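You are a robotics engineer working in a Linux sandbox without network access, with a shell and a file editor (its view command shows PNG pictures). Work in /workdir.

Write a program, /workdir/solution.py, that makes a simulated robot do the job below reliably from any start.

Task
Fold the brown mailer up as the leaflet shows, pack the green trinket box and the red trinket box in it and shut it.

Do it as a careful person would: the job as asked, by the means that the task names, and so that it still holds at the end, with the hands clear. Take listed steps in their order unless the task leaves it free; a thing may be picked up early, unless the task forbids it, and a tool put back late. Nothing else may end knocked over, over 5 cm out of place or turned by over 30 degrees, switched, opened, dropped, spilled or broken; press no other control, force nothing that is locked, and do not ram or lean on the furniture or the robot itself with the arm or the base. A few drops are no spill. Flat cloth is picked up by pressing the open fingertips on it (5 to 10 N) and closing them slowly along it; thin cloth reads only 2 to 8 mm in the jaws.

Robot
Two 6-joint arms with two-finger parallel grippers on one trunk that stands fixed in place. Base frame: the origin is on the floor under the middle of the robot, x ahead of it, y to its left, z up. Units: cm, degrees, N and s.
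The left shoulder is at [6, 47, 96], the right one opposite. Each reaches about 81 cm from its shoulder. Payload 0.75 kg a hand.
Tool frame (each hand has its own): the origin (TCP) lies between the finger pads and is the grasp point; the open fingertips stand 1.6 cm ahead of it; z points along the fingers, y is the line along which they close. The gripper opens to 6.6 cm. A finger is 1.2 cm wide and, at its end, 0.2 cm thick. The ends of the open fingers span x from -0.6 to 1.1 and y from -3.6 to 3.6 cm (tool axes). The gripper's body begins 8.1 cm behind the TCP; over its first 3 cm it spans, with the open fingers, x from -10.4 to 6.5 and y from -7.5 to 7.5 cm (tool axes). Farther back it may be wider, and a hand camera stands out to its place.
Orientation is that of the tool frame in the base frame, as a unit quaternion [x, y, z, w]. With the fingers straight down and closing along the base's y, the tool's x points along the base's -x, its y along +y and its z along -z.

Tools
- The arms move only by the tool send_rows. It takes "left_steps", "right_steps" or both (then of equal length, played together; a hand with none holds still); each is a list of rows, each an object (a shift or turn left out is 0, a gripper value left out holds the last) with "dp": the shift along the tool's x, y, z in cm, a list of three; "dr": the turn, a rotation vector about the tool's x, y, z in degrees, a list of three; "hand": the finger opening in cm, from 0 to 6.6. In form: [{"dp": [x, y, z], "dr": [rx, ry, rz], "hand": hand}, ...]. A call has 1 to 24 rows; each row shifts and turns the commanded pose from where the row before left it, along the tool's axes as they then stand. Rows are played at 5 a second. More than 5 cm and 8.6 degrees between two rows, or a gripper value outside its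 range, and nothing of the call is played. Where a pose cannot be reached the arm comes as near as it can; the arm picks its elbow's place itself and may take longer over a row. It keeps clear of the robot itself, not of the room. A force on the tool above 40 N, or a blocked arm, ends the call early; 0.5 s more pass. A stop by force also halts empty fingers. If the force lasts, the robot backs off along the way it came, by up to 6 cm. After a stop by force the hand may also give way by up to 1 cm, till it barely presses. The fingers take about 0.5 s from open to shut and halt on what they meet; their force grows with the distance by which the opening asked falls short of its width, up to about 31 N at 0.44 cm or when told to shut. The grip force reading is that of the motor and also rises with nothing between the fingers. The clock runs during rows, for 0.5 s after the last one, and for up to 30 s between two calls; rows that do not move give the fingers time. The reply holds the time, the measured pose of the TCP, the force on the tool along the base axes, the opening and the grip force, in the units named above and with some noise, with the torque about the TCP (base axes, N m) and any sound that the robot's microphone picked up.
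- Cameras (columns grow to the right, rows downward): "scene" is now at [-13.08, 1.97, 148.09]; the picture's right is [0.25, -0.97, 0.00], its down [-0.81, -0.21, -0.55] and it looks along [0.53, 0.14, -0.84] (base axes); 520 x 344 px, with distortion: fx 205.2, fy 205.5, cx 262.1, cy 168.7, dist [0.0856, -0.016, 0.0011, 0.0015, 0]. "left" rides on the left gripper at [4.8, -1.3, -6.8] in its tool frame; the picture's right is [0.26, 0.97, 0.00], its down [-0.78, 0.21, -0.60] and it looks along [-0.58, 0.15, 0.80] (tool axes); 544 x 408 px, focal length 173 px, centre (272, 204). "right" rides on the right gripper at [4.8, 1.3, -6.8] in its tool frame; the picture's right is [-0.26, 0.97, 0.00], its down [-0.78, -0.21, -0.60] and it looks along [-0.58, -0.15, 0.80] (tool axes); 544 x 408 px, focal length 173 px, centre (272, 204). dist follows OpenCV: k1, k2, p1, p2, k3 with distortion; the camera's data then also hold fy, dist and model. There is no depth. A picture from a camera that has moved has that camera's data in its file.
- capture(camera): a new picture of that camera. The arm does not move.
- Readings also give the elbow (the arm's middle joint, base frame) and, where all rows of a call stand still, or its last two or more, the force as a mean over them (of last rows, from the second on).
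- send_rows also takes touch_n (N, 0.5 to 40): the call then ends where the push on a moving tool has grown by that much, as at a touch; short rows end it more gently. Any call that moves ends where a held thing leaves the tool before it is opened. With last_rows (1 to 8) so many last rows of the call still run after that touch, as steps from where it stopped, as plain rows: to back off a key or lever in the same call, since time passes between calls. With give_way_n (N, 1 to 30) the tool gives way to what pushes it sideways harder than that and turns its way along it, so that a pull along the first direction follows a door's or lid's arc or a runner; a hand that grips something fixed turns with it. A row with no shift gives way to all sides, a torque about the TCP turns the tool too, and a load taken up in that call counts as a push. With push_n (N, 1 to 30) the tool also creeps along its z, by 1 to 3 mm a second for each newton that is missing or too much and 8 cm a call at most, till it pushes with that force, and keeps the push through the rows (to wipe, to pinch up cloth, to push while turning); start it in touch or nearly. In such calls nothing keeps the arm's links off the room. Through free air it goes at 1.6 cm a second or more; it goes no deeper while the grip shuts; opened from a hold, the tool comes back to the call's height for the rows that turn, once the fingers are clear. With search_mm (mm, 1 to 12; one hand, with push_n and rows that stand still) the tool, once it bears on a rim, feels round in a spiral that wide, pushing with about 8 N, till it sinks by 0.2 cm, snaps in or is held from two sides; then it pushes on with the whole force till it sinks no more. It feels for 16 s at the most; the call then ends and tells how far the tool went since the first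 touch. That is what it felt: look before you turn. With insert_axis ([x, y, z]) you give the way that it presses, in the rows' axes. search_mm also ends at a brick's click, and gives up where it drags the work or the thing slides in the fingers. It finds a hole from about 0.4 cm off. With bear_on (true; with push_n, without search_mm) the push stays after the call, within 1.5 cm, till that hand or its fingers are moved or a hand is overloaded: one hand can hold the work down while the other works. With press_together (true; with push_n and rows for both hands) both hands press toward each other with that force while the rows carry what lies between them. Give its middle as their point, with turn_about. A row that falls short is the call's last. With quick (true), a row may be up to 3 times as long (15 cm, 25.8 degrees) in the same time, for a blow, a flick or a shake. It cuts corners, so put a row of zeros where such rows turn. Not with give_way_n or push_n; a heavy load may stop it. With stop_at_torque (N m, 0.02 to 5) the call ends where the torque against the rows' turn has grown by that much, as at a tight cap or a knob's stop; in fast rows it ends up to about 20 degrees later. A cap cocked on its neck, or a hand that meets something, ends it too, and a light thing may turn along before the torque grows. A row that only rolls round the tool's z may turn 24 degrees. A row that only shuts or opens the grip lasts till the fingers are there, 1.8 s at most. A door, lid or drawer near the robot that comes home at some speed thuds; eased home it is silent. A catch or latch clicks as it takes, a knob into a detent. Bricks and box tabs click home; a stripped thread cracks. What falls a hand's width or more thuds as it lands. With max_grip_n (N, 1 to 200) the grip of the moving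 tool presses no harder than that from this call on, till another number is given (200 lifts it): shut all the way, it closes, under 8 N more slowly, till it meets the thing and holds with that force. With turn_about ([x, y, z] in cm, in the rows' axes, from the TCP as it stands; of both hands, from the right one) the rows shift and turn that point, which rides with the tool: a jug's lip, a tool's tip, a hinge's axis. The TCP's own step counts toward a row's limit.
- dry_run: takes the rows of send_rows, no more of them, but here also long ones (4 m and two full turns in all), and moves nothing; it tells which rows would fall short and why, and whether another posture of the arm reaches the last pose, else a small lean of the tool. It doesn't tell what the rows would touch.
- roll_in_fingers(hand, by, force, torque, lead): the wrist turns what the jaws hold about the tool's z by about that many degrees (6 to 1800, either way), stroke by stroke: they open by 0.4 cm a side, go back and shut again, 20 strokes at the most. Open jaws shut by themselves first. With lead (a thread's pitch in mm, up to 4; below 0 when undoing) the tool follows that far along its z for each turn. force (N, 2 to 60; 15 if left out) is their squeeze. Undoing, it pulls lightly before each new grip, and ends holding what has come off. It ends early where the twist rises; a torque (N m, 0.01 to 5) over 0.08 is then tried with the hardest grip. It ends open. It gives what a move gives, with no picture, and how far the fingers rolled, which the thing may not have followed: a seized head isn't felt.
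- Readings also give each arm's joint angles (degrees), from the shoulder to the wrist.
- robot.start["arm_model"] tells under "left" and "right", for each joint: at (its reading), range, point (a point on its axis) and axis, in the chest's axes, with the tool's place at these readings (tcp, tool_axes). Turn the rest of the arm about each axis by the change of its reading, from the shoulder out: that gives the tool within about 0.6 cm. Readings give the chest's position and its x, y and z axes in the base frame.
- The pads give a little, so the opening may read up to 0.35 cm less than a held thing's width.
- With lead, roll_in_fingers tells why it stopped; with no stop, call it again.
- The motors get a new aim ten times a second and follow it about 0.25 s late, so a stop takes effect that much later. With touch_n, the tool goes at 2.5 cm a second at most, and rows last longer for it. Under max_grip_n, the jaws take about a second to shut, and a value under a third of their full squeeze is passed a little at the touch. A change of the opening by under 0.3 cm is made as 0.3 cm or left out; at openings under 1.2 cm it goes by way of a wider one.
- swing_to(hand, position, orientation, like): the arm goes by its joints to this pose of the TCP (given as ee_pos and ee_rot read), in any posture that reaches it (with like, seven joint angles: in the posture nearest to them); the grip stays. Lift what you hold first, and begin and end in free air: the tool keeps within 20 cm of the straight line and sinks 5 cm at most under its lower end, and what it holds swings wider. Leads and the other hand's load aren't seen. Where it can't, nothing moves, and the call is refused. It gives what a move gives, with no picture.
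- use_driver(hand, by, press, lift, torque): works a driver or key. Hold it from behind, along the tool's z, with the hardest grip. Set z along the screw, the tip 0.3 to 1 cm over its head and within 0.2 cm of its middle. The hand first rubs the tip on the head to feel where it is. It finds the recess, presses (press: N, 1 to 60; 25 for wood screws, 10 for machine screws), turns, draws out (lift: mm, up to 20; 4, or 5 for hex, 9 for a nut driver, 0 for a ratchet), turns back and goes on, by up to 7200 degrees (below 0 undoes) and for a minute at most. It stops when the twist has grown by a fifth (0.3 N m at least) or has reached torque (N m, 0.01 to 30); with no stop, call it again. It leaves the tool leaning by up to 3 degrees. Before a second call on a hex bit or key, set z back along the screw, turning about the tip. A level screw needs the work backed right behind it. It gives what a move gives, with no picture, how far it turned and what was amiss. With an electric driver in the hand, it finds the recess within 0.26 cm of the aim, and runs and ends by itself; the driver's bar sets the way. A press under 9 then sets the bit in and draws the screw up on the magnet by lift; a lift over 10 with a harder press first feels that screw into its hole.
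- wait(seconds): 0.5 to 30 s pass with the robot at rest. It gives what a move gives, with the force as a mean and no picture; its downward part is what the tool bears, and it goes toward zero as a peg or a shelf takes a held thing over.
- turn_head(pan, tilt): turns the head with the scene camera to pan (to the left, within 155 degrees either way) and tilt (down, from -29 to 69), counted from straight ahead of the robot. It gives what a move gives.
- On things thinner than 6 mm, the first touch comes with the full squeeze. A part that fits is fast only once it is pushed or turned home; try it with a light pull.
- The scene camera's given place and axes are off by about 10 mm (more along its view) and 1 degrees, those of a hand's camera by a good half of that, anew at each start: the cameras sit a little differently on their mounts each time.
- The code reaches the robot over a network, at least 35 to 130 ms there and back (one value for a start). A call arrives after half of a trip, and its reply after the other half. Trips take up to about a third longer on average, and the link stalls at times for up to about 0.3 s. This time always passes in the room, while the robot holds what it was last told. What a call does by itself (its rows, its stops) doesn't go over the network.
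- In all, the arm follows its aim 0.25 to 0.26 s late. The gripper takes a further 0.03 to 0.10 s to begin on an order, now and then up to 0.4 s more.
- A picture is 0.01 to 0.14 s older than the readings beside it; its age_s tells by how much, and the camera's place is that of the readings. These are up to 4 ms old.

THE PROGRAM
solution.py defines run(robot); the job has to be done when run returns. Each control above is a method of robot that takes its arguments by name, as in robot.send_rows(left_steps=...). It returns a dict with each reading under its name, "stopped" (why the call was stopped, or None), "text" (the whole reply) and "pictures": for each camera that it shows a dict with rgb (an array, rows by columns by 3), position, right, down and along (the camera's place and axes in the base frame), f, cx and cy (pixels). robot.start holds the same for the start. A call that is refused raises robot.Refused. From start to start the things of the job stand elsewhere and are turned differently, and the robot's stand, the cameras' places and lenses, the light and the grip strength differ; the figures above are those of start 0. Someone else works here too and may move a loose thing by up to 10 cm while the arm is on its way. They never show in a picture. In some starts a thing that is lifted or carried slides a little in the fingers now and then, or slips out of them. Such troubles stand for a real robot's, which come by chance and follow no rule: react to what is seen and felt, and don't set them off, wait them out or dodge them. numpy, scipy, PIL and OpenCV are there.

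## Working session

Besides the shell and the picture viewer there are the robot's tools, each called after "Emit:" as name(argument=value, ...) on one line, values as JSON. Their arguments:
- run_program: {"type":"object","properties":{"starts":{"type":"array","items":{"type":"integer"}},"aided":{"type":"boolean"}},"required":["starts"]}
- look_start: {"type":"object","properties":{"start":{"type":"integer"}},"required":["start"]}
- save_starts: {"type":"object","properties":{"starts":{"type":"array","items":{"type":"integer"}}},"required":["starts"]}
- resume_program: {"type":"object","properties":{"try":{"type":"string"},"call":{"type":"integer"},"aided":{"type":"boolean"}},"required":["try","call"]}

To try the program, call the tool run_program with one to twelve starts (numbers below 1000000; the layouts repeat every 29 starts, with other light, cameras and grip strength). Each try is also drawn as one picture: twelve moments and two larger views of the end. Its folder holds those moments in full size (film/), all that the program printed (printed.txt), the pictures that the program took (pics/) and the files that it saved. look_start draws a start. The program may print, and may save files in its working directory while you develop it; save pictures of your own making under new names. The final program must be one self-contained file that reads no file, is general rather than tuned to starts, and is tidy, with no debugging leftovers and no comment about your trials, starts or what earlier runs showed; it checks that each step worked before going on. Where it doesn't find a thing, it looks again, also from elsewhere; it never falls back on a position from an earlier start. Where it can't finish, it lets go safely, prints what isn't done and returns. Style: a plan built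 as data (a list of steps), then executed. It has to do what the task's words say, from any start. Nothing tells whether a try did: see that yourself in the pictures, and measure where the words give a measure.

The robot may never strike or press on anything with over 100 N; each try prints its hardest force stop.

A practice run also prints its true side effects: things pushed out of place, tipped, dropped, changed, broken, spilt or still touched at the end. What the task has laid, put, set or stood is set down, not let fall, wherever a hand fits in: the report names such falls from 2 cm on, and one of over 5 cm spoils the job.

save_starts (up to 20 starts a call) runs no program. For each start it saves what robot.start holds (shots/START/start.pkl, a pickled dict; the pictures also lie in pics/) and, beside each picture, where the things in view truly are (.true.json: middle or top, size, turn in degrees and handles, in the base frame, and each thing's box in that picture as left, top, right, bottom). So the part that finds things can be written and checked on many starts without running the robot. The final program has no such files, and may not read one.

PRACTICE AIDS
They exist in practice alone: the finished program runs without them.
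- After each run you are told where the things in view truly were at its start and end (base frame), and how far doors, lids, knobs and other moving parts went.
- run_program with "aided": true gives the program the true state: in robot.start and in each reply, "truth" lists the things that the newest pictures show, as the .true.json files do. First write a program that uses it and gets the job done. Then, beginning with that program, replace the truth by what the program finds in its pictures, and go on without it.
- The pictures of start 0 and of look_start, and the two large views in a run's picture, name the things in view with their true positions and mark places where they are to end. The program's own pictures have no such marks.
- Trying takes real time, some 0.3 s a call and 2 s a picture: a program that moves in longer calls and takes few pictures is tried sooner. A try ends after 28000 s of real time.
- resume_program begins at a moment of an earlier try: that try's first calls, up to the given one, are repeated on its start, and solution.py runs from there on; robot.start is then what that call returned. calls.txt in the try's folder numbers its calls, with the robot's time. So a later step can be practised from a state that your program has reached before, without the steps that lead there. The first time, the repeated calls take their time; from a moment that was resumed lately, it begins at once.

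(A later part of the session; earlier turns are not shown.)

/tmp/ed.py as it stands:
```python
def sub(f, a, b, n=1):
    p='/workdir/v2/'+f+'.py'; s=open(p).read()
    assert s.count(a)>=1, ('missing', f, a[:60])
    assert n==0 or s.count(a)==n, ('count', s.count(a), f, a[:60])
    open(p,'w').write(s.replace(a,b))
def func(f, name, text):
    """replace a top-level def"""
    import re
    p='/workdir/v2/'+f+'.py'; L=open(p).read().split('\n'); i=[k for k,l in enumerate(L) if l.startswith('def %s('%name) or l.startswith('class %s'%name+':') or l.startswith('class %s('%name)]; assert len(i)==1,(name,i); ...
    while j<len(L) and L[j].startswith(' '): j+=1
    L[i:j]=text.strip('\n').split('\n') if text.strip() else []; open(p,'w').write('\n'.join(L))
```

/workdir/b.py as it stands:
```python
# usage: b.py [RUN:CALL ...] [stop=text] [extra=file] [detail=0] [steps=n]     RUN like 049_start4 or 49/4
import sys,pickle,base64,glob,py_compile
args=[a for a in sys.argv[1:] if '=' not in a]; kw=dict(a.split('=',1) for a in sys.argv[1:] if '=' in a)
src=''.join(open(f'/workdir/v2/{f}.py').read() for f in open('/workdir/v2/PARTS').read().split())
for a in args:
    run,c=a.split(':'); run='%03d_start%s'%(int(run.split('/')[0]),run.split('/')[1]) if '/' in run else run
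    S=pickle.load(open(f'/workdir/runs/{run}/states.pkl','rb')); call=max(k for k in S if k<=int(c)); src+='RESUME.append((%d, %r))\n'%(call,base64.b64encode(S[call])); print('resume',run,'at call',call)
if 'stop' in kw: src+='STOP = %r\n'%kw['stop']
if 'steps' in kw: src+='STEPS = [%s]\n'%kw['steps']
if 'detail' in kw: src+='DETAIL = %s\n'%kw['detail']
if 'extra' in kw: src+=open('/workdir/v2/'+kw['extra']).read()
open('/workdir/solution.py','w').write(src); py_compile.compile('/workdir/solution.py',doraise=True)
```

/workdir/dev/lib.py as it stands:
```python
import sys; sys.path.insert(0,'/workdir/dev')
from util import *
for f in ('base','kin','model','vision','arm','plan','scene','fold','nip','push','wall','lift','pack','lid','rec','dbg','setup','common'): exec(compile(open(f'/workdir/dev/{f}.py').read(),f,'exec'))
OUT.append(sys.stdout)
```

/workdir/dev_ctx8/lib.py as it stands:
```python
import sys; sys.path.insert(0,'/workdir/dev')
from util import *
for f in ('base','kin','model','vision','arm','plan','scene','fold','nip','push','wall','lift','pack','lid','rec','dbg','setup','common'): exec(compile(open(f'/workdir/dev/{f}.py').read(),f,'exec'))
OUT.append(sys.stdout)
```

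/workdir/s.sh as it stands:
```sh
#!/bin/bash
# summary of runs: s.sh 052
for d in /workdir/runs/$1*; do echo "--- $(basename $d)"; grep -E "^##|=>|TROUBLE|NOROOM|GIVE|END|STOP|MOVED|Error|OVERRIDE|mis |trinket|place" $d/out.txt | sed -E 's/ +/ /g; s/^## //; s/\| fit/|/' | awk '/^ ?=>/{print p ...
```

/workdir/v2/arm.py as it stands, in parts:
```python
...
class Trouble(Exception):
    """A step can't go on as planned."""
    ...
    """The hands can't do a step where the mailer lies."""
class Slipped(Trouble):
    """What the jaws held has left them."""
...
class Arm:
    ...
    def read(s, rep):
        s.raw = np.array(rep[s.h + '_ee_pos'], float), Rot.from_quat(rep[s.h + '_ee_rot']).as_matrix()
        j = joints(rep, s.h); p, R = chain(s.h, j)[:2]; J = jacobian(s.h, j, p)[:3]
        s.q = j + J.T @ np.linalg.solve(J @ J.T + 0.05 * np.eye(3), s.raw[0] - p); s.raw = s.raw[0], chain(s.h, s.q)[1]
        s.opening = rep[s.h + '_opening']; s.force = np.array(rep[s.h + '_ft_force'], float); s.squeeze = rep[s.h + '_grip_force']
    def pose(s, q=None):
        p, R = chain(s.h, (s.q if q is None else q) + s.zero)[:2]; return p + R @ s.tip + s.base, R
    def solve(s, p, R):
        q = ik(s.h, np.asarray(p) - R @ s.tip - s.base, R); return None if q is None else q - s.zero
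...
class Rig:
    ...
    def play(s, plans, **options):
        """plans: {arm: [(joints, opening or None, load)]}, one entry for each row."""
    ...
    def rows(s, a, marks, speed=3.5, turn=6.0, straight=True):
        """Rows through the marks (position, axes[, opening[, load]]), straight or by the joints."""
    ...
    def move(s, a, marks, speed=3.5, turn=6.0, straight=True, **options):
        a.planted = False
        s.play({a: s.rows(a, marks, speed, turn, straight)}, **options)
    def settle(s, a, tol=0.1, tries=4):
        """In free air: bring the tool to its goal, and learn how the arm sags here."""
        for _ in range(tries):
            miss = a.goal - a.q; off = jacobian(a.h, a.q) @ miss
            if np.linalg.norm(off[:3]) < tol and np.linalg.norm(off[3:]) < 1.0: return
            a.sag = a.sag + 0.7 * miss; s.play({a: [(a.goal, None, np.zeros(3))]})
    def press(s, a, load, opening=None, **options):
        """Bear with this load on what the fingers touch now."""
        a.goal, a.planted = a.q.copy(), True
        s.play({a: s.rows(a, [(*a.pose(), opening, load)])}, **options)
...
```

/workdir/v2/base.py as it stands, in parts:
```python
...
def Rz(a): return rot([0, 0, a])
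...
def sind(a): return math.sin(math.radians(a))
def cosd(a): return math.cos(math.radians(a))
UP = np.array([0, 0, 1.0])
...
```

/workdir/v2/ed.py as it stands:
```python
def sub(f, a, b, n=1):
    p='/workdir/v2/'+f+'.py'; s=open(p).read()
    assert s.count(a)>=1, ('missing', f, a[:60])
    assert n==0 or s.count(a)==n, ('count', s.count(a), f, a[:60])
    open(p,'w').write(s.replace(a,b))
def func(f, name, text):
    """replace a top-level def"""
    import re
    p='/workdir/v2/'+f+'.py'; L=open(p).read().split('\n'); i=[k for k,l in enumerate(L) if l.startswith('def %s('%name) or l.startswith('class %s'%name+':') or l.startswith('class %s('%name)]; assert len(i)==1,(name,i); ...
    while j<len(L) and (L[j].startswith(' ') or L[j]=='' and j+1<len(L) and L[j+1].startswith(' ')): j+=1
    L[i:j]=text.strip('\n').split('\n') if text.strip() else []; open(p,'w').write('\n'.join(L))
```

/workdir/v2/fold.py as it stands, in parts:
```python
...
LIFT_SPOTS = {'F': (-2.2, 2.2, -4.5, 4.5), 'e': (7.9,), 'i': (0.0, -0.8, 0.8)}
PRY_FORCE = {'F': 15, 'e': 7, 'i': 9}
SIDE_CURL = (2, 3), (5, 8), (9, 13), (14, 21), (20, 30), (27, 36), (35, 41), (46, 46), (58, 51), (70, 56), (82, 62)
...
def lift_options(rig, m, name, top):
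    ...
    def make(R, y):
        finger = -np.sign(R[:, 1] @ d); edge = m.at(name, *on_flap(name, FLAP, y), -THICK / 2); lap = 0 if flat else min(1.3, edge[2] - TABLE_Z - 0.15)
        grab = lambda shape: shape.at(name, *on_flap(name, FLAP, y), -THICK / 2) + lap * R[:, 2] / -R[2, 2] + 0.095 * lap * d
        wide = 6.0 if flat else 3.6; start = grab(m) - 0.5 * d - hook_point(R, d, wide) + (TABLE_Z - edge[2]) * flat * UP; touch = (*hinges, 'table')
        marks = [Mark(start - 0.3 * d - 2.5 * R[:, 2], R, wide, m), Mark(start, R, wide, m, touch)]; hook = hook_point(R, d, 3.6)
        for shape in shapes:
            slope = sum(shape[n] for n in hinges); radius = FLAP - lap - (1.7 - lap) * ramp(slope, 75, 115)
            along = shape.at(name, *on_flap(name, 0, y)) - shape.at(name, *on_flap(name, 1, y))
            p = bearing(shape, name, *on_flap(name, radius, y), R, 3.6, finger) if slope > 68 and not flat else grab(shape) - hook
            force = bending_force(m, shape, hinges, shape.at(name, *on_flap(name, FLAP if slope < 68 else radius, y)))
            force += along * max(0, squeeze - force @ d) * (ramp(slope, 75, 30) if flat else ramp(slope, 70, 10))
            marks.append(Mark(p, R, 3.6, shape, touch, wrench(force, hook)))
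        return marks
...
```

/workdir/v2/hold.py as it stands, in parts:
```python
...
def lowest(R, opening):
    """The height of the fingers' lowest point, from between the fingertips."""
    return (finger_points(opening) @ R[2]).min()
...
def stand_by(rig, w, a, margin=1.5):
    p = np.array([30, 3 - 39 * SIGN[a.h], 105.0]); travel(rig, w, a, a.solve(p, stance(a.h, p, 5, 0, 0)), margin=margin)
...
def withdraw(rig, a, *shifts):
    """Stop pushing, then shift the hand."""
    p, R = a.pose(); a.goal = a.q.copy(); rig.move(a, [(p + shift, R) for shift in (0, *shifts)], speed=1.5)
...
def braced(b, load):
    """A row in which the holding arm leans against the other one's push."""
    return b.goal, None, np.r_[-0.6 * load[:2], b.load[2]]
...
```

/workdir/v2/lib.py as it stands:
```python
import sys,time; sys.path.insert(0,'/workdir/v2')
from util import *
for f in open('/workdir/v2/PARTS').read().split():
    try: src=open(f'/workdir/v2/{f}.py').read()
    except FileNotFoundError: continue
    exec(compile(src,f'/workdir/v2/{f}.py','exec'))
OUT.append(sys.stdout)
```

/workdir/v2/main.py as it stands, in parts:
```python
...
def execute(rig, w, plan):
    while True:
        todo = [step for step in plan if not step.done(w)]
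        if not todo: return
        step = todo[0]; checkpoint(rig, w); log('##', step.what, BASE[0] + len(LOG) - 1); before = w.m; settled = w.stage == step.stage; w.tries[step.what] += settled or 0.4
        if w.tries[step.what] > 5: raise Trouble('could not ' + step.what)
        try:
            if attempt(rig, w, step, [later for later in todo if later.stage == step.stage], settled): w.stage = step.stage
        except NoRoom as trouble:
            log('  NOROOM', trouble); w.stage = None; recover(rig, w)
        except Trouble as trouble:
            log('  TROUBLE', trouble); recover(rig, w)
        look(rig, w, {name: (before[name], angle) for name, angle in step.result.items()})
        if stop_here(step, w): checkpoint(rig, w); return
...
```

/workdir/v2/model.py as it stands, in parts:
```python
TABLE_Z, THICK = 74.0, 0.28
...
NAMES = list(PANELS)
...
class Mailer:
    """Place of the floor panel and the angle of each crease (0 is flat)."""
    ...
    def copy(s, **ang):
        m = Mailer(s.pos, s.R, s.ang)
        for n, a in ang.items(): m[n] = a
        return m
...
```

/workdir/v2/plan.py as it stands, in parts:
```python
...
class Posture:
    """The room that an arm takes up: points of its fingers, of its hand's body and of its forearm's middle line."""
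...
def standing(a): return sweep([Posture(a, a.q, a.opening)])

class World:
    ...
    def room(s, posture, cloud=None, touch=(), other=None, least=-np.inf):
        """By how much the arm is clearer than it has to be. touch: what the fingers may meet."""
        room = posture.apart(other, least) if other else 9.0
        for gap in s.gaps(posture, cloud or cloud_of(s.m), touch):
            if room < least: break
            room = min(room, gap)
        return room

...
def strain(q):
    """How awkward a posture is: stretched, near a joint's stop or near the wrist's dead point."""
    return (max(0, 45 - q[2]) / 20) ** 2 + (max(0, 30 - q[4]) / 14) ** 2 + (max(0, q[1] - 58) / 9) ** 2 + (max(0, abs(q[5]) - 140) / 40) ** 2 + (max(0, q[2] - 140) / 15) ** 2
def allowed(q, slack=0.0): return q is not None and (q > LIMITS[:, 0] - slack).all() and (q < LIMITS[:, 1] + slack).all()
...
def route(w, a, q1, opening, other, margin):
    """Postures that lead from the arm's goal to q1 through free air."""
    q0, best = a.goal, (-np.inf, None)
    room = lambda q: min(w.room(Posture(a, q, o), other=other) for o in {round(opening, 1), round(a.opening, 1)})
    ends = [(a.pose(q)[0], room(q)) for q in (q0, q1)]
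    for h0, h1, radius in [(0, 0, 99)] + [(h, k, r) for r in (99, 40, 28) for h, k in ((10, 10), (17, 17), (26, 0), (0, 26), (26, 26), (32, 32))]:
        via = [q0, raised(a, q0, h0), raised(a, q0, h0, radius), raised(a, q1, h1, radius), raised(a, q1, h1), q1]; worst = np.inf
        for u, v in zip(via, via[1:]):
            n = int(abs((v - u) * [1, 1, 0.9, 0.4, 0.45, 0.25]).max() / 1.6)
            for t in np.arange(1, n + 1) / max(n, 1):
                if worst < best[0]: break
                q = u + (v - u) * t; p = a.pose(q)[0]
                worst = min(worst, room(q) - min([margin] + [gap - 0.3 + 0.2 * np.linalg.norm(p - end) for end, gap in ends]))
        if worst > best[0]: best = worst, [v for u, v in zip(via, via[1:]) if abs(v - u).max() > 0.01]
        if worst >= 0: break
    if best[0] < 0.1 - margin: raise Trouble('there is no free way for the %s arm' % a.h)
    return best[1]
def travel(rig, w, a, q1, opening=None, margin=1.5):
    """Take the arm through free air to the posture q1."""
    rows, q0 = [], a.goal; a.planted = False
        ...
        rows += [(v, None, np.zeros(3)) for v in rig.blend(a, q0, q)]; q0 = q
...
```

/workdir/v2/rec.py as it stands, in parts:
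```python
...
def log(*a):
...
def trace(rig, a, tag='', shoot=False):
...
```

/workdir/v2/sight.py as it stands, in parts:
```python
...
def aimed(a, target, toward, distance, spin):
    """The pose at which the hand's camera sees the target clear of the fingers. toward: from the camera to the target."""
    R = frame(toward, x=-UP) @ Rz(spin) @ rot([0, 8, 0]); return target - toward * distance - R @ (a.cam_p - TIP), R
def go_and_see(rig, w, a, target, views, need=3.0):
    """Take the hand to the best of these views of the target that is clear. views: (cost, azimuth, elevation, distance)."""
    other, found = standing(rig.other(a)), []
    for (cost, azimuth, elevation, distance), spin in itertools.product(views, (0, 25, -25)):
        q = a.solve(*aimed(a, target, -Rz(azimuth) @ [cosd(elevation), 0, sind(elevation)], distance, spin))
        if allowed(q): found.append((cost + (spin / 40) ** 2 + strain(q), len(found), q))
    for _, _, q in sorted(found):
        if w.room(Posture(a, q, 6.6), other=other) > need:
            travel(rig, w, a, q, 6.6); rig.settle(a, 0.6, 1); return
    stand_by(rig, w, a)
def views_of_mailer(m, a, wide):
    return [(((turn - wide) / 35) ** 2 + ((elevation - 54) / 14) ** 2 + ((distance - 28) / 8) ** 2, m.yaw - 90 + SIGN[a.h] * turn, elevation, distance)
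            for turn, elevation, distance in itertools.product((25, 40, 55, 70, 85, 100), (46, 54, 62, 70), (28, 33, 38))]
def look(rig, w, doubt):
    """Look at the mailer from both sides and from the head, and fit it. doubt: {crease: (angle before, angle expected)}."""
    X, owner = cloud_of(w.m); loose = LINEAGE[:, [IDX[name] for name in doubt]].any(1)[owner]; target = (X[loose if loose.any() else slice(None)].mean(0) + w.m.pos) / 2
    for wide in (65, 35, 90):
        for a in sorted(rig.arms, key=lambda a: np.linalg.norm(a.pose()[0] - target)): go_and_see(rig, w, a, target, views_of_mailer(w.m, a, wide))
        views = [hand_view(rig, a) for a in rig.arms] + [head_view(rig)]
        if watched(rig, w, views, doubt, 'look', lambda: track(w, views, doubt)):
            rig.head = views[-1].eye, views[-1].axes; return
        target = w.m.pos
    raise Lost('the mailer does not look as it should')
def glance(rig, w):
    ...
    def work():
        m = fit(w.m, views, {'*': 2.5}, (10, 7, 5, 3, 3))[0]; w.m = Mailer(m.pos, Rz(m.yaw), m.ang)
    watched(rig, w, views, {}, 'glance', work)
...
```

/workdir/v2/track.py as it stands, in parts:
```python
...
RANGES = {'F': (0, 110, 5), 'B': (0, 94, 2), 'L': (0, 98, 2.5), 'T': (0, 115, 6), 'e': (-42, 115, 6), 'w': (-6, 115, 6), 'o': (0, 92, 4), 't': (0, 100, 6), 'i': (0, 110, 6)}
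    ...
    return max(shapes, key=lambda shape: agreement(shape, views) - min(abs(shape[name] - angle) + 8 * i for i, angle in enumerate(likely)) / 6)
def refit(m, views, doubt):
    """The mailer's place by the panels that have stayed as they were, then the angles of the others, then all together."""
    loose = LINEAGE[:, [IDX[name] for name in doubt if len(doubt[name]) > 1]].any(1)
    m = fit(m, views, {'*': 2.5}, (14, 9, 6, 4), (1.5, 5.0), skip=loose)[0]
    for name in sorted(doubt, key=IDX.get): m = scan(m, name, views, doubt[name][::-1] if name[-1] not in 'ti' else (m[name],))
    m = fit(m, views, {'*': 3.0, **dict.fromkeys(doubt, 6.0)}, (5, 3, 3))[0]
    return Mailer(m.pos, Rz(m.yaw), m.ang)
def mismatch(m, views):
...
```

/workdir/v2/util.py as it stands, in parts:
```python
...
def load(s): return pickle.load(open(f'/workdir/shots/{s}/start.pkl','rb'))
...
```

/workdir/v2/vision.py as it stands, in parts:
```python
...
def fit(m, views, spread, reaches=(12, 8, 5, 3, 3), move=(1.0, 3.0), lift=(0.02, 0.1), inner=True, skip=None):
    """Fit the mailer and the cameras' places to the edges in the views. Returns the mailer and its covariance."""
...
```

```bash
cd /workdir; tail -32 runs/052_start4/out.txt | cut -c1-200; echo; tail -22 runs/052_start0/out.txt | cut -c1-200
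```

```text
## fold the left front ear in 519
  plan left cost 4.3 gap 0.08 z[0.2 0.0 -1.0] x[1.0 0.0 0.2] hold [2.2 -5.8 3.3] z[-0.5 0.0 -0.9]
    hold r528 [2.2 -6.1 3.3] e[0 0 0] F[3 -1 19] o0.2 g33 F=90 |35.6 5.8 -104
    glance  | fit 0.0 0.0 -0.2 [217, 14, 81] F-4 li-7 ri-5 
  plan left cost 1.5 gap 0.27 z[0.2 0.0 -1.0] x[1.0 0.0 0.2] 
    f x[0 0 0] l537 [-10.6 -9.2 2.4] e[-1 -1 1] F[-2 -3 1] o0.0 g23 
    f x[0 1 -1] l538 [-11.5 -7.7 2.5] e[0 0 1] F[-1 -3 2] o0.0 g23 lfe=-14
    f x[1 1 -1] l539 [-11.8 -6.7 2.5] e[0 0 0] F[-1 -3 3] o0.0 g23 lfe=1
    f x[1 1 -1] l540 [-11.8 -5.6 2.5] e[2 -2 0] F[-1 -4 1] o0.0 g23 lfe=19
    f x[0 1 -2] l541 [-11.4 -4.5 2.6] e[2 -2 0] F[-2 -5 1] o0.0 g24 lfe=37
    f x[0 2 -2] l542 [-10.8 -3.4 2.6] e[1 -2 -1] F[-3 -4 2] o0.0 g23 lfe=55
    f x[0 2 -1] l543 [-9.9 -2.6 2.6] e[0 -1 -1] F[-4 -5 1] o0.0 g23 lfe=72
    f x[0 3 -1] l544 [-8.7 -2.1 2.6] e[-1 0 -1] F[-3 -3 1] o0.0 g24 lfe=92
    f x[0 3 -1] l545 [-7.8 -2.2 2.7] e[-1 -2 0] F[-4 -4 2] o0.0 g24 lfe=108
    f x[1 3 -1] l546 [-6.8 -2.2 2.7] e[0 0 -1] F[-3 -4 2] o0.0 g23 lfe=126
    f x[1 3 -1] l547 [-5.8 -2.5 2.7] e[0 2 0] F[-2 0 2] o0.0 g23 lfe=141
    f x[0 3 -1] l548 [-4.9 -3.5 2.8] e[1 0 1] F[2 5 -3] o0.0 g23 lfe=159
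    f x[0 3 -1] l549 [-4.5 -4.0 2.8] e[-1 3 2] F[1 5 -2] o0.0 g23 lfe=169
  => B=31 F=81 lbe=86 lfe=89 rbe=90 rfe=88 |35.4 5.7 -104 | fit 0.0 0.1 -0.2 [199, 207, 93] li-6 ri-5 
## lift the right side flap off the table 560
  plan right cost 0.3 gap 1.00 z[-0.1 0.0 -1.0] x[0.0 -1.0 0.0] hold [1.0 -1.5 0.3] z[0.1 -0.2 -1.0]
    hold l571 [0.8 -1.7 0.2] e[0 0 0] F[2 3 24] o0.0 g26 
    glance  | fit 0.1 0.0 0.1 [20, 115, 75] ri-5 
  plan right cost 0.0 gap 1.00 z[-0.1 0.0 -1.0] x[0.0 -1.0 0.0] 
    land r580 [17.1 0.0 0.1] e[-1 0 -1] F[-1 1 2] o6.0 g0 
    touch r582 [17.1 0.1 0.1] e[0 0 0] F[0 1 1] o4.7 g1 
    squeeze r583 [17.2 0.1 0.1] e[2 0 0] F[5 -2 5] o4.3 g10 
    squeeze r584 [17.2 0.1 0.1] e[2 0 0] F[6 -1 6] o4.3 g4 ri=2
    squeeze r585 [17.2 0.0 0.1] e[2 0 1] F[10 0 2] o4.3 g4 
    pry r586 [12.1 0.1 8.4] e[2 1 -3] F[7 1 1] o2.8 g0 ri=14 ro=29 rt=45
GIVE UP there is no free way for the left arm
END calls 589 real 950 s cpu 121 s

    drag r64 [13.8 -6.3 0.5] e[4 2 0] F[-4 2 4] o0.0 g24 
    drag l65 [-6.1 4.0 0.4] e[-1 1 -1] F[-4 -3 4] o0.0 g23  |35.7 12.8 -66
    drag r65 [14.9 -5.6 0.5] e[0 0 0] F[-6 3 5] o0.0 g24 
    drag l66 [-4.4 5.2 0.4] e[-1 -1 0] F[-5 -4 8] o0.0 g23  |37.3 11.7 -66
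    drag r66 [16.8 -4.6 0.5] e[4 1 0] F[-2 -1 5] o0.0 g24 
    drag l67 [-2.7 6.6 0.4] e[-1 0 0] F[-8 -5 12] o0.0 g23  |38.9 10.7 -68
    drag r67 [18.1 -3.8 0.5] e[3 1 0] F[-3 0 7] o0.0 g23 
  =>  |39.0 10.6 -68 | fit 0.0 0.0 0.1 [242, 269, 128] 
## lift the front wall off the table 75
  here 3.6
  plan right cost 2.8 gap 0.44 z[0.0 0.2 -1.0] x[1.0 0.0 0.0] hold [0.0 1.5 0.4] z[0.0 -0.5 -0.9]
    hold l83 [-0.2 1.4 0.6] e[0 0 0] F[6 2 22] o0.0 g24 
    glance  | fit 0.0 0.0 -0.1 [101, 209, 124] 
  plan right cost 2.3 gap 0.44 z[0.0 0.2 -1.0] x[1.0 0.0 0.0] 
    land r91 [2.1 -8.5 0.6] e[-1 0 3] F[2 -2 6] o6.0 g0 
    touch r93 [1.8 -9.2 0.5] e[-4 -7 -1] F[-1 -1 0] o3.2 g2 
    squeeze r94 [1.8 -9.2 0.5] e[-4 -7 -1] F[-1 -4 2] o3.2 g2 
    squeeze r95 [1.8 -9.3 0.5] e[-4 -8 -1] F[-3 -9 -1] o3.0 g4 
    squeeze r96 [1.8 -9.3 0.5] e[-3 -8 -1] F[2 -18 0] o3.0 g7 
    pry r97 [5.0 -4.6 4.4] e[28 25 2] F[4 -5 1] o0.0 g17  |39.0 10.7 -67
GIVE UP there is no free way for the left arm
END calls 100 real 179 s cpu 23 s
```

```bash
cd /workdir; for d in runs/05[012]_*; do echo "--- $d"; awk '/^## /{on=($0 ~ /lift the front wall/)} on' $d/out.txt | grep -E "plan|land|touch|squeeze|pry|TROUBLE|=>" | grep -vE "drag|hold \[" | sed -E 's/ +/ /g' | cut -c1-110; done | head -120
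```

```text
--- runs/050_start4
 plan right cost 2.3 gap 0.45 z[0.0 0.2 -1.0] x[1.0 0.0 0.0] 
 land r102 [2.2 -8.5 0.6] e[0 0 3] F[3 -2 6] o6.0 g0 
 touch r104 [1.9 -9.4 0.5] e[-3 -9 -1] F[2 -3 0] o3.1 g1 
 squeeze r105 [1.9 -9.6 0.3] e[0 -2 -2] F[-1 -2 1] o2.8 g1 
 squeeze r106 [2.0 -9.7 0.3] e[0 -2 0] F[1 -11 -1] o2.4 g4 
 TROUBLE the finger missed the edge
 => |43.5 10.5 -71 | fit 0.6 0.3 0.9 [242, 242, 61]
 => |40.2 9.8 -73 | fit -0.6 -0.2 -0.3 [241, 242, 83]
--- runs/051_start4
 plan right cost 2.3 gap 0.45 z[0.0 0.2 -1.0] x[1.0 0.0 0.0] 
 land r107 [2.2 -8.5 0.6] e[0 0 3] F[7 -6 4] o6.0 g0 
 touch r109 [2.0 -9.1 0.4] e[-2 -6 -2] F[1 -3 0] o3.9 g1 
 squeeze r110 [2.1 -9.0 0.4] e[-2 -5 -2] F[0 -4 3] o3.9 g2 
 squeeze r111 [2.1 -9.1 0.4] e[-2 -6 -2] F[-3 -8 0] o3.8 g4 
 squeeze r112 [2.1 -9.1 0.5] e[-1 -6 -2] F[0 -16 2] o3.7 g8 
 pry r114 [2.1 -8.5 2.9] e[-1 -10 -8] F[3 -16 2] o3.7 g6 F=29
 => F=29 |39.5 10.2 -76 | fit 0.1 0.0 0.1 [217, 214, 34]
--- runs/052_start0
 => |39.0 10.6 -68 | fit 0.0 0.0 0.1 [242, 269, 128] 
 plan right cost 2.3 gap 0.44 z[0.0 0.2 -1.0] x[1.0 0.0 0.0] 
 land r91 [2.1 -8.5 0.6] e[-1 0 3] F[2 -2 6] o6.0 g0 
 touch r93 [1.8 -9.2 0.5] e[-4 -7 -1] F[-1 -1 0] o3.2 g2 
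 squeeze r94 [1.8 -9.2 0.5] e[-4 -7 -1] F[-1 -4 2] o3.2 g2 
 squeeze r95 [1.8 -9.3 0.5] e[-4 -8 -1] F[-3 -9 -1] o3.0 g4 
 squeeze r96 [1.8 -9.3 0.5] e[-3 -8 -1] F[2 -18 0] o3.0 g7 
 pry r97 [5.0 -4.6 4.4] e[28 25 2] F[4 -5 1] o0.0 g17 |39.0 10.7 -67
--- runs/052_start4
 => |39.6 10.1 -76 | fit -0.1 0.1 0.1 [259, 244, 57] 
 plan right cost 2.3 gap 0.45 z[0.0 0.2 -1.0] x[1.0 0.0 0.0] 
 land r89 [2.2 -8.5 0.6] e[0 0 2] F[9 -8 8] o6.0 g2 
 touch r91 [2.2 -8.6 0.8] e[0 -1 2] F[5 -5 1] o0.0 g7 
 TROUBLE the finger missed the edge
 => |39.6 10.1 -76 | fit 0.1 0.0 0.0 [250, 234, 58] 
 plan right cost 2.3 gap 0.46 z[0.0 0.2 -1.0] x[1.0 0.0 0.0] 
 land r117 [2.2 -8.6 0.6] e[0 0 3] F[7 -5 6] o6.0 g0 
 touch r119 [2.0 -8.8 0.7] e[-2 -2 1] F[5 -4 2] o0.0 g6 
 TROUBLE the finger missed the edge
 => |39.6 10.1 -76 | fit 0.0 0.0 0.0 [247, 235, 53] 
 plan right cost 2.2 gap 0.47 z[0.0 0.2 -1.0] x[1.0 0.0 0.0] 
 land r147 [2.2 -8.6 0.6] e[0 0 2] F[4 -3 9] o6.0 g1 
 touch r149 [2.1 -8.5 0.8] e[-1 1 2] F[0 1 0] o0.0 g7 
 TROUBLE the finger missed the edge
 => |39.5 10.2 -76 | fit 0.0 0.0 0.0 [254, 240, 58] 
 plan right cost 2.2 gap 0.47 z[0.0 0.2 -1.0] x[1.0 0.0 0.0] 
 land r180 [2.3 -8.5 0.6] e[1 0 2] F[6 -5 8] o6.0 g0 
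 touch r182 [2.3 -9.1 0.4] e[0 -6 -2] F[-1 -1 4] o3.7 g1 
 squeeze r183 [2.3 -9.1 0.4] e[0 -6 -2] F[3 -6 1] o3.7 g2 
 squeeze r184 [2.3 -9.2 0.4] e[0 -7 -2] F[-1 -9 1] o3.4 g5 
 squeeze r185 [2.3 -9.1 0.4] e[1 -6 -2] F[-5 -13 0] o3.5 g8 
 pry r186 [2.3 -8.5 2.9] e[1 -14 -12] F[7 -18 3] o3.5 g6 F=29
 => F=8 |39.5 10.2 -76 | fit 0.0 0.0 0.1 [258, 238, 73] li-3 
 plan right cost 2.2 gap 0.47 z[0.0 0.2 -1.0] x[1.0 0.0 0.0] 
 land r215 [2.2 -8.4 0.6] e[0 1 3] F[5 -4 4] o6.0 g0 
 touch r217 [1.9 -8.9 0.6] e[-2 -5 -1] F[-1 0 0] o4.0 g1 
 squeeze r218 [2.0 -8.9 0.5] e[-2 -5 -1] F[2 -6 1] o4.0 g2 
 squeeze r219 [2.0 -8.9 0.5] e[-2 -5 -1] F[-4 -7 1] o3.8 g5 
 squeeze r220 [2.0 -8.8 0.7] e[-2 -4 0] F[5 -19 2] o3.9 g7 F=10
 pry r221 [2.9 -6.2 4.3] e[7 9 2] F[4 -10 1] o2.9 g1 F=68
 => F=32 |39.5 10.2 -76 | fit 0.1 0.0 -0.1 [259, 271, 73] 
--- runs/052_start7
 => |39.5 8.8 -69 | fit 0.1 0.0 0.1 [235, 266, 154] 
 plan right cost 2.3 gap 0.43 z[0.0 0.2 -1.0] x[-1.0 0.0 0.0] 
 land r97 [2.2 -8.4 0.6] e[0 1 2] F[0 0 8] o6.0 g0 
 touch r99 [1.9 -8.5 0.7] e[-3 0 1] F[-2 3 0] o0.0 g0 
 TROUBLE the finger missed the edge
 => |39.5 8.8 -69 | fit 0.0 0.0 -0.1 [227, 251, 153] 
 plan right cost 2.7 gap 0.33 z[0.0 0.2 -1.0] x[1.0 0.0 0.0] 
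 land r128 [2.2 -8.6 0.6] e[0 -1 2] F[0 -2 7] o6.0 g0 
 touch r130 [2.2 -9.1 0.3] e[0 -5 -2] F[-2 -1 0] o3.6 g2 
 squeeze r131 [2.2 -9.1 0.3] e[0 -5 -2] F[-4 -1 1] o3.6 g2 
 squeeze r132 [2.1 -9.2 0.3] e[-1 -6 -2] F[-3 -9 0] o3.4 g5 
 squeeze r133 [2.1 -9.2 0.3] e[-1 -6 -2] F[-4 -14 0] o3.3 g8 
 pry r134 [2.2 -8.1 3.6] e[0 -9 -5] F[6 -18 4] o3.2 g6 F=38
 => F=13 |39.5 8.8 -69 | fit 0.1 0.0 0.1 [274, 272, 193] 
--- runs/052_start9
 => |39.0 9.3 -71 | fit 0.0 0.0 0.1 [223, 241, 148] 
 plan right cost 2.3 gap 0.45 z[0.0 0.2 -1.0] x[-1.0 0.0 0.0] 
 land r92 [-2.2 -8.5 0.6] e[0 0 3] F[-2 1 7] o6.0 g0 
 touch r94 [-2.2 -9.0 0.6] e[0 -5 0] F[5 -4 0] o0.0 g26 
 TROUBLE the finger missed the edge
 => |38.9 9.3 -71 | fit 0.0 0.0 0.0 [225, 246, 157] 
 plan right cost 2.3 gap 0.45 z[0.0 0.2 -1.0] x[-1.0 0.0 0.0] 
 land r123 [-2.3 -8.6 0.6] e[-1 -1 2] F[0 -1 7] o6.0 g0 
 touch r125 [-2.4 -9.1 0.4] e[-1 -5 -2] F[-1 -2 -1] o3.8 g1 
 squeeze r126 [-2.4 -9.1 0.5] e[-1 -5 -1] F[6 -9 1] o3.8 g2 
 squeeze r127 [-2.4 -9.1 0.5] e[-1 -6 -1] F[3 -12 0] o3.7 g5 
 squeeze r128 [-2.4 -9.0 0.5] e[0 -5 -1] F[-2 -16 1] o3.8 g8 F=2
 pry r129 [-2.4 -7.2 4.6] e[-2 0 5] F[-1 -10 10] o3.4 g6 F=53
 => F=23 |39.0 9.3 -71 | fit 0.1 0.1 -0.1 [260, 256, 194] 
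```

```bash
cd /workdir; cat > /tmp/e1.py <<'EOF'
exec(open('/workdir/v2/ed.py').read())
func('fold','pry','''
def tip_height(a):
    p, R = a.pose(); return p[2] + lowest(R, round(a.opening, 1))
def find_edge(rig, a, b, mark, d, squeeze):
    """Set a fingertip on the table outside the card's edge and close it against that, keeping it down on the table."""
    rig.move(a, [(mark.p + 0.6 * UP, mark.R)], speed=1.0); rig.settle(a); rig.move(a, [(mark.p - 0.25 * UP, mark.R, None, -UP)], speed=0.3); trace(rig, a, 'land')
    p, R = a.pose(); table, down = tip_height(a), 3.5; rig.press(a, -down * UP)
    for force, opening in ((2, 5.2), (3, 4.4), (3, 3.6), (4, 2.8), ((squeeze + 4) / 2, 0), (squeeze, 0)):
        above = tip_height(a) - table; down += min(3, 25 * max(0, above - 0.03)); p[2] = table - lowest(R, round(max(opening, a.opening - 0.8), 1))
        rig.play({a: rig.rows(a, [(p, R, opening, force * d - down * UP)]), b: [braced(b, force * d)]}, max_grip_n=max(1.5, force / 2)); trace(rig, a, 'close %.2f %.1f' % (tip_height(a) - table, down))
        if a.opening < 1.2: raise Trouble('the finger missed the edge')
    return p
def pry(rig, a, b, marks, d, squeeze):
    """The gripper's own force limit keeps the finger against the card's edge while the arm lifts it."""
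    start = marks[1].p; p = find_edge(rig, a, b, marks[1], d, squeeze); shift = min(0.2, a.pose()[0][2] - marks[2].p[2] + 0.5) * UP + ((p - start) @ d + 0.7) * d
    with contextlib.suppress(Slipped):
        for part, force in ((marks[2:5], squeeze), (marks[5:], min(squeeze, LIGHT_SQUEEZE))):
            if part: rig.move(a, [(k.p + shift, k.R, None, k.load) for k in part], speed=0.5, max_grip_n=force / 2); trace(rig, a, 'pry', True)
        k = marks[-1]; lag = k.p[2] + shift[2] - a.pose()[0][2]
        if lag > 0.4: rig.move(a, [(k.p + shift + lag * UP, k.R, None, k.load)], speed=0.5); trace(rig, a, 'more', True)
    p, R = a.pose(); a.goal = a.q.copy()
    rig.play({a: rig.rows(a, [(p, R, min(6.6, a.opening + 0.6)), (p - 1.2 * d, R), (p - 1.2 * d + 3 * UP, R)], 1.5), b: [braced(b, 0 * d)]}, max_grip_n=200)
''')
sub('fold',"PRY_FORCE = {'F': 15, 'e': 7, 'i': 9}","PRY_FORCE, LIGHT_SQUEEZE = {'F': 14, 'e': 7, 'i': 9}, 9")
sub('fold',"force += along * max(0, squeeze - force @ d) *","force += along * max(0, (squeeze if flat and len(marks) < 5 else min(squeeze, LIGHT_SQUEEZE + 6 * (not flat))) - force @ d) *")
# look
sub('arm','''class Slipped(Trouble):''','''class NoWay(Trouble):
    """An arm finds no free way."""
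class Slipped(Trouble):''')
sub('plan',"raise Trouble('there is no free way for","raise NoWay('there is no free way for")
func('sight','go_and_see','''
def go_and_see(rig, w, a, target, views, need=3.0):
    """Take the hand to the best of these views of the target that is clear. views: (cost, azimuth, elevation, distance)."""
    other, found = standing(rig.other(a)), []
    for (cost, azimuth, elevation, distance), spin in itertools.product(views, (0, 25, -25)):
        q = a.solve(*aimed(a, target, -Rz(azimuth) @ [cosd(elevation), 0, sind(elevation)], distance, spin))
        if allowed(q): found.append((cost + (spin / 40) ** 2 + strain(q), len(found), q))
    for q in itertools.islice((q for _, _, q in sorted(found) if w.room(Posture(a, q, 6.6), other=other) > need), 2):
        with contextlib.suppress(NoWay):
            travel(rig, w, a, q, 6.6); rig.settle(a, 0.6, 1); return
    stand_by(rig, w, a)
def with_both(rig, w, near, go):
    """Move both arms by go(arm), first the one nearer to a point. One that is held up draws back and goes last."""
    waiting = sorted(rig.arms, key=lambda a: np.linalg.norm(a.pose()[0] - near))
    for turn in range(6):
        if not waiting: return
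        a = waiting.pop(0)
        try: go(a)
        except Trouble as trouble:
            log('  HELD UP', trouble); waiting.append(a)
            with contextlib.suppress(Trouble):
                if turn or not isinstance(trouble, NoWay): withdraw(rig, a, -4 * a.pose()[1][:, 2])
''')
sub('sight',"for a in sorted(rig.arms, key=lambda a: np.linalg.norm(a.pose()[0] - target)): go_and_see(rig, w, a, target, views_of_mailer(w.m, a, wide))","with_both(rig, w, target, lambda a: go_and_see(rig, w, a, target, views_of_mailer(w.m, a, wide)))")
sub('sight',"m = fit(w.m, views, {'*': 2.5}, (10, 7, 5, 3, 3))[0]; w.m = Mailer(m.pos, Rz(m.yaw), m.ang)","w.m = levelled(fit(w.m, views, play_of(w.m), (10, 7, 5, 3, 3))[0])")
sub('track',"def refit(m, views, doubt):",'''def play_of(m):
    """How far each crease may have gone by itself: one that is still flat hardly moves."""
    return {name: 2.5 if m[name] else 0.6 for name in NAMES}
def levelled(m):
    """The mailer standing level, with no crease bent the wrong way and those that are nearly flat quite so."""
    angles = np.maximum(m.ang, [0] + [RANGES[name[-1]][0] for name in NAMES[1:]]); return Mailer(m.pos, Rz(m.yaw), angles * (abs(angles) > 2.5))
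def refit(m, views, doubt):''')
sub('track',"m = fit(m, views, {'*': 2.5}, (14, 9, 6, 4), (1.5, 5.0), skip=loose)[0]","play = play_of(m); m = fit(m, views, play, (14, 9, 6, 4), (1.5, 5.0), skip=loose)[0]")
sub('track',"""    m = fit(m, views, {'*': 3.0, **dict.fromkeys(doubt, 6.0)}, (5, 3, 3))[0]
    return Mailer(m.pos, Rz(m.yaw), m.ang)""","""    return levelled(fit(m, views, {**play, **dict.fromkeys(doubt, 6.0)}, (5, 3, 3))[0])""")
sub('main',"if w.tries[step.what] > 5:","if w.tries[step.what] > 7:")
EOF
python3 /tmp/e1.py; cat v2/t_track.py; python3 v2/t_track.py runs/052_start4 2>&1 | tail -22 | cut -c1-150; for s in 4 7 9; do python3 -c "
import pickle; print(sorted(pickle.load(open('/workdir/runs/052_start$s/states.pkl','rb'))))"; done
```

```text
exec(open('/workdir/v2/lib.py').read())
def entry(run,k):
    S=pickle.load(open(f'/workdir/runs/{run}/states.pkl','rb')); d=pickle.loads(S[min(S)])[2]
    w=World(Mailer(*k['m'])); w.edge=d['edge']; w.things=k['things']; w.packed=k.get('packed',set()); V=[unpack_view(x) for x in k['views']]
    for v in V: weigh_pixels(w,v)
    return w,V
def looks(run): return pickle.load(open(f'/workdir/runs/{run}/looks.pkl','rb'))
if len(sys.argv)>1:
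  for run in sys.argv[1:]:
    for i,k in enumerate(looks(run)):
        if k['kind']!='look': continue
        w,V=entry(run,k); t0=time.time(); ok=track(w,V,k['doubt']); m=w.m; b=Mailer(*k['best'])
        print(i,k['call'],'%.1fs'%(time.time()-t0),ok,fmt(np.r_[(m.pos-b.pos)[:2],m.yaw-b.yaw]),[int(v.support) for v in V],'mis',[int(mismatch(m,[v])) for v in V],*['%s %.0f/%.0f'%(n,m[n],b[n]) for n in NAMES if abs(m[n]-b[n])>3 or n in k['doubt']])
Traceback (most recent call last):
  File "/workdir/v2/t_track.py", line 10, in <module>
    for i,k in enumerate(looks(run)):
                         ~~~~~^^^^^
  File "/workdir/v2/t_track.py", line 7, in looks
    def looks(run): return pickle.load(open(f'/workdir/runs/{run}/looks.pkl','rb'))
                                       ~~~~^^^^^^^^^^^^^^^^^^^^^^^^^^^^^^^^^^^^^^^
FileNotFoundError: [Errno 2] No such file or directory: '/workdir/runs/runs/052_start4/looks.pkl'
[48, 70, 100, 128, 157, 193, 230, 271, 304, 338, 380, 423, 442, 476, 519, 560]
[50, 80, 109, 142, 183, 217, 253, 292, 311, 343, 380, 422]
[49, 73, 104, 138, 173, 202, 242, 285, 304, 337, 376, 415]
```

```bash
cd /workdir; cat > /tmp/e1.py <<'EOF'
exec(open('/workdir/v2/ed.py').read())
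sub('fold',"""raise Trouble('the finger missed the edge')
    return p""","""raise Trouble('the finger missed the edge')
    return min(0.2, table - TABLE_Z) * UP + ((p - mark.p) @ d + 0.7) * d""")
sub('fold',"start = marks[1].p; p = find_edge(rig, a, b, marks[1], d, squeeze); shift = min(0.2, a.pose()[0][2] - marks[2].p[2] + 0.5) * UP + ((p - start) @ d + 0.7) * d","shift = find_edge(rig, a, b, marks[1], d, squeeze)")
sub('fold','''keeping it down on the table."""''','''keeping it down on the table. Returns how far the hand is off its plan."""''')
EOF
python3 /tmp/e1.py; python3 v2/t_track.py 052_start4 2>&1 | tail -12 | cut -c1-150; python3 b.py 52/4:560 52/7:422 52/9:415
```

```text
11 157 1.0s True 0.0 0.0 0.0 [254, 240, 58] mis [3, 4, 1] F 0/0
14 193 0.8s True 0.0 0.0 0.0 [258, 238, 73] mis [14, 4, 2] F 9/8
17 230 0.7s True 0.0 0.0 0.0 [259, 271, 73] mis [12, 5, 2] F 34/32
20 271 1.7s True 0.0 0.0 0.0 [271, 253, 89] mis [1, 6, 0] F 84/80 lfe -26/-25 rfe -26/-25
23 304 0.5s True 0.0 0.0 0.0 [270, 237, 84] mis [7, 2, 0] lbe 24/23 ri 0/-3
26 338 0.5s True 0.0 0.0 0.0 [268, 242, 81] mis [7, 2, 0] lbe 88/89
29 380 0.9s True 0.0 0.0 0.0 [226, 195, 93] mis [5, 4, 1] B 35/35 lo 3/0
32 423 0.9s True 0.0 0.0 0.0 [215, 176, 141] mis [9, 6, 3] B 46/45 lo 4/0 rfe -28/-24
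34 442 1.5s True 0.0 0.0 0.0 [159, 187, 149] mis [6, 3, 4] B 44/43 lo 4/0 rfe -28/-24 rbe 0/1 ro 4/1
37 476 1.5s True 0.0 0.0 0.0 [169, 216, 129] mis [5, 6, 5] B 27/28 lo 4/0 li 0/-7 rfe -28/-24 rbe 89/91 ro 4/1
40 519 1.3s True 0.0 0.0 0.0 [177, 214, 96] mis [3, 10, 0] F 82/79 lo 4/0 rfe 88/90
43 560 1.9s True 0.0 0.0 0.0 [199, 206, 93] mis [2, 3, 1] F 83/81 lfe 90/89
resume 052_start4 at call 560
resume 052_start7 at call 422
resume 052_start9 at call 415
```

Emit:
resume_program(try="052_start9", call=415, aided=true)

```text
start 9: the program ran to its end; ended at 1668 s after 601 calls; force stops 1, the hardest at 43 N; side effects: none; picture: runs/053_start9/film.png
truly, at the start (base frame, cm): brown mailer middle [33.7, 6.5, 74.1], turned -43.0 degrees; green trinket box middle [60.3, -10.7, 75.7], turned 89.0 degrees; brown mailer inside top [34.0, 6.8, 74.3], turned -43.0 degrees; red trinket box middle [60.4, -3.3, 75.7], turned 89.0 degrees; brown mailer right front ear middle [35.7, -6.7, 74.1], turned to -0.0 degrees (shut 90.0, open 0.0); brown mailer right inner wall middle [46.0, -5.2, 74.1], turned to 0.0 degrees (shut 90.0, open 0.0); brown mailer right wall top middle [43.8, -3.2, 74.1], turned to 0.0 degrees (shut 90.0, open 0.0); brown mailer right outer wall middle [41.7, -1.1, 74.1], turned to -0.0 degrees (shut 90.0, open 0.0); brown mailer front wall middle [28.0, 0.5, 74.1], turned to -0.0 degrees (shut 90.0, open 0.0); brown mailer left outer wall middle [25.7, 14.0, 74.1], turned to -0.0 degrees (shut 90.0, open 0.0); brown mailer left wall top middle [23.5, 16.1, 74.1], turned to 0.0 degrees (shut 90.0, open 0.0); brown mailer left front ear middle [20.5, 7.7, 74.1], turned to -0.0 degrees (shut 90.0, open 0.0); brown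 mailer left inner wall middle [21.4, 18.1, 74.1], turned to 0.0 degrees (shut 90.0, open 0.0); brown mailer left back ear middle [31.7, 19.6, 74.1], turned to 0.0 degrees (shut 90.0, open 0.0); brown mailer back wall middle [39.4, 12.5, 74.1], turned to -0.0 degrees (shut 90.0, open 0.0); goods board middle [60.4, -7.0, 74.3], turned 89.0 degrees
truly, at the end (base frame, cm): brown mailer left wall top middle [36.6, 13.7, 79.5], turned to 89.7 degrees (shut 90.0, open 0.0); brown mailer right wall top middle [37.9, -2.3, 79.5], turned to 88.4 degrees (shut 90.0, open 0.0); brown mailer left lid wing middle [36.7, 12.9, 77.3], turned to 90.1 degrees (shut 90.0, open 0.0); brown mailer right lid wing middle [37.8, -1.5, 77.3], turned to 90.8 degrees (shut 90.0, open 0.0); brown mailer left outer wall middle [36.6, 14.0, 76.8], turned to 89.5 degrees (shut 90.0, open 0.0); brown mailer left inner wall middle [36.7, 13.3, 76.9], turned to 89.6 degrees (shut 90.0, open 0.0); brown mailer lid middle [37.3, 5.7, 79.2], turned to 91.2 degrees (shut 90.0, open 0.0); brown mailer right inner wall middle [37.9, -1.9, 76.9], turned to 90.8 degrees (shut 90.0, open 0.0); brown mailer right outer wall middle [37.9, -2.6, 76.8], turned to 89.5 degrees (shut 90.0, open 0.0); brown mailer front wall middle [31.6, 5.2, 76.8], turned to 89.2 degrees (shut 90.0, open 0.0); brown mailer tuck flap middle [31.9, 5.3, 76.7], turned to 88.3 degrees (shut 90.0, open 0.0); brown mailer back wall middle [42.8, 6.1, 76.8], turned to 91.2 degrees (shut 90.0, open 0.0); goods board middle [60.4, -7.0, 74.3], turned 89.0 degrees; mailer leaflet middle [70.9, 34.7, 87.3], turned -38.0 degrees
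truly, parts that move: brown mailer right front ear turns from 90 (shut) to 0 (open) degrees: -0 at the start, -30.3 to 171.7 on the way, 89.5 at the end; brown mailer right inner wall turns from 90 (shut) to 0 (open) degrees: 0 at the start, 0 to 110.3 on the way, 90.8 at the end; brown mailer right wall top turns from 90 (shut) to 0 (open) degrees: 0 at the start, 0 to 92.2 on the way, 88.4 at the end; brown mailer right outer wall turns from 90 (shut) to 0 (open) degrees: -0 at the start, -0 to 90.8 on the way, 89.5 at the end; brown mailer front wall turns from 90 (shut) to 0 (open) degrees: -0 at the start, -0.1 to 148.2 on the way, 89.2 at the end; brown mailer left outer wall turns from 90 (shut) to 0 (open) degrees: -0 at the start, -1.3 to 90.8 on the way, 89.5 at the end; brown mailer left wall top turns from 90 (shut) to 0 (open) degrees: 0 at the start, -0.1 to 99.2 on the way, 89.7 at the end; brown mailer left front ear turns from 90 (shut) to 0 (open) degrees: -0 at the start, -30.3 to 167.2 on the way, 89.5 at the end
```

```bash
cd /workdir; ./s.sh 053 170
```

```text
--- 053_start9
417 lift right side => B=30 F=81 lbe=87 lfe=89 rbe=92 rfe=88 ri=5 ro=16 rt=21 |35.5 6.5 -92 | 0.1 0.0 0.3 [275, 186, 266] rt-4 ri+7 
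453 raise right outer => B=30 F=81 lbe=87 lfe=89 rbe=92 rfe=88 ri=6 ro=33 rt=29 |35.5 6.5 -92 | 0.0 0.2 -0.5 [147, 209, 200] rfe-3 rt-13 ri+12 OVERRIDE
485 roll right inner => B=86 F=88 lbe=82 lfe=88 rbe=90 rfe=90 ri=99 ro=90 rt=80 |36.4 6.1 -82 | -0.1 -0.1 -0.7 [181, 206, 236] lbe+5 rt-18 ri-72 OVERRIDE
534 press right wall => B=87 F=88 lbe=82 lfe=88 rbe=90 rfe=90 ri=91 ro=89 rt=88 |36.4 6.1 -82 | 0.0 0.0 0.1 [208, 221, 198] rt-34 ri-62 OVERRIDE
547 lift left side => B=87 F=88 lbe=82 lfe=88 li=3 lt=14 rbe=90 rfe=90 ri=90 ro=89 rt=89 |36.4 6.1 -82 | 0.0 -0.1 0.1 [215, 177, 228] lt-10 
580 raise left outer => B=87 F=88 lbe=88 lfe=88 li=6 lo=36 lt=28 rbe=90 rfe=90 ri=90 ro=89 rt=89 |36.3 6.0 -82 | 0.1 0.0 0.1 [279, 129, 254] lbe-6 lt+4 li-6 rt-5 
615 roll left inner
STOP stopped in row 2 (left hand): the held thing left the tool; the commanded pose is now the measured one []
 TROUBLE stopped in row 2 (left hand): the held thing left the tool; the commanded pose is now the measured one
 => B=87 F=88 lbe=88 lfe=89 li=24 lo=51 lt=55 rbe=90 rfe=90 ri=90 ro=89 rt=89 |36.5 4.9 -83 | -0.1 0.1 0.1 [172, 149, 276] lbe-4 lo-4 rt-7 
650 roll left inner
STOP stopped in row 1 (left hand): the held thing left the tool; the commanded pose is now the measured one []
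 TROUBLE stopped in row 1 (left hand): the held thing left the tool; the commanded pose is now the measured one
 => B=87 F=88 lbe=88 lfe=89 li=24 lo=52 lt=55 rbe=90 rfe=90 ri=90 ro=89 rt=89 |36.6 4.8 -84 | -0.1 0.0 0.1 [205, 194, 256] F+3 lt-3 rt-8 
685 roll left inner
STOP stopped in row 2 (left hand): the force on the tool passed its limit at 43 N (the readings are from after the stop); the commanded pose is now the measured one []
 TROUBLE stopped in row 2 (left hand): the force on the tool passed its limit at 43 N (the readings are from after the stop); the commanded pose is now the measured one
 => B=87 F=88 lbe=89 lfe=89 li=24 lo=52 lt=55 rbe=90 rfe=90 ri=91 ro=89 rt=89 |36.8 5.0 -86 | 0.0 0.0 0.2 [233, 158, 265] lbe-5 lt-3 rt-8 
714 roll left inner
STOP stopped in row 1 (left hand): the held thing left the tool; the commanded pose is now the measured one []
 TROUBLE stopped in row 1 (left hand): the held thing left the tool; the commanded pose is now the measured one
 => B=87 F=88 lbe=88 lfe=89 li=24 lo=52 lt=55 rbe=90 rfe=90 ri=91 ro=89 rt=89 |36.8 4.9 -86 | 0.0 -0.1 -0.1 [179, 188, 256] F+4 lbe-4 lt-3 rt-9 
747 roll left inner => B=87 F=88 lbe=90 lfe=90 li=99 lo=90 lt=80 rbe=90 rfe=90 ri=90 ro=89 rt=89 |36.6 5.1 -87 | 0.0 0.1 0.0 [215, 227, 236] lfe-4 lbe-5 lt-18 rt-12 OVERR
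782 press left wall => B=89 F=89 lbe=90 lfe=90 li=90 lo=90 lt=90 rbe=90 rfe=90 ri=91 ro=90 rt=89 |36.6 5.2 -87 | 0.1 -0.2 0.0 [228, 161, 191] lo-9 li-4 
799 pack nearer trinket
 trinket green 1.81 err [-0.1 -0.1 0.0] 1 in mailer 17.1 22.8 1.6 -4 tilt 0
 trinket green 1.80 err [0.0 0.0 0.0] -0 in mailer -2.8 0.2 1.3 -1 tilt 0
 mis [44, 28, 31] 3
 => B=89 F=89 lbe=90 lfe=90 li=90 lo=90 lt=90 rbe=90 rfe=90 ri=91 ro=90 rt=89 |36.5 5.3 -87 | 0.0 0.1 -0.6 [214, 241, 202] lfe+20 li+8 rbe+9 ro-8 rt-4 OVERRIDE
834 pack other trinket
 trinket red 1.84 err [0.0 0.0 0.0] 1 in mailer 9.8 23.4 1.6 -4 tilt 0
 trinket red 1.88 err [0.2 0.2 0.0] 0 in mailer 2.4 0.1 1.3 -10 tilt 0
 mis [47, 30, 30] 3
 => B=89 F=89 lbe=90 lfe=90 li=90 lo=90 lt=90 rbe=90 rfe=90 ri=91 ro=90 rt=88 |36.5 5.4 -86 | 0.0 0.0 0.0 [237, 235, 220] lt-5 li-5 rfe+25 rt-5 OVERRIDE
870 fold left lid
 glance |36.5 5.4 -86 | 0.0 0.0 0.1 [181, 93, 238] rbe+17 OVERRIDE
 mis [44, 36, 31] 3
 => B=90 F=90 lbe=90 lfe=90 li=90 lw=90 lo=90 lt=90 rbe=90 rfe=90 ri=91 ro=90 rt=88 |36.5 5.4 -86 | 0.0 -0.1 0.3 [246, 174, 206] lbe+13 lt+5 li+3 rfe+13 rbe+5 rt-4 OVERRI
905 fold right lid
 mis [47, 23, 19] 3
 => B=90 F=90 lbe=90 lfe=90 li=90 lw=90 lo=90 lt=90 rbe=90 rfe=90 ri=91 rw=91 ro=90 rt=88 |36.7 5.4 -85 | 0.0 0.0 0.4 [223, 259, 216] lfe+13 lt+6 rbe+12 rt-24 OVERRIDE
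947 fold tuck flap
 mis [35, 33, 30] 3
 => B=91 F=90 lbe=90 lfe=90 li=90 lw=90 lo=90 lt=90 L=19 rbe=90 rfe=90 ri=91 rw=91 ro=90 rt=88 T=33 |37.1 5.7 -83 | 0.1 0.1 -0.6 [18, 32, 63] F+8 lt+8 rfe+12 
975 shut lid 975 => B=91 F=89 lbe=90 lfe=90 li=90 lw=90 lo=90 lt=90 L=91 rbe=90 rfe=90 ri=91 rw=91 ro=90 rt=88 T=88 |37.3 5.7 -85 | -0.2 -0.1 -0.2 [280, 193, 251] L-5 lt+
END calls 601 real 1808 s cpu 170 s
```

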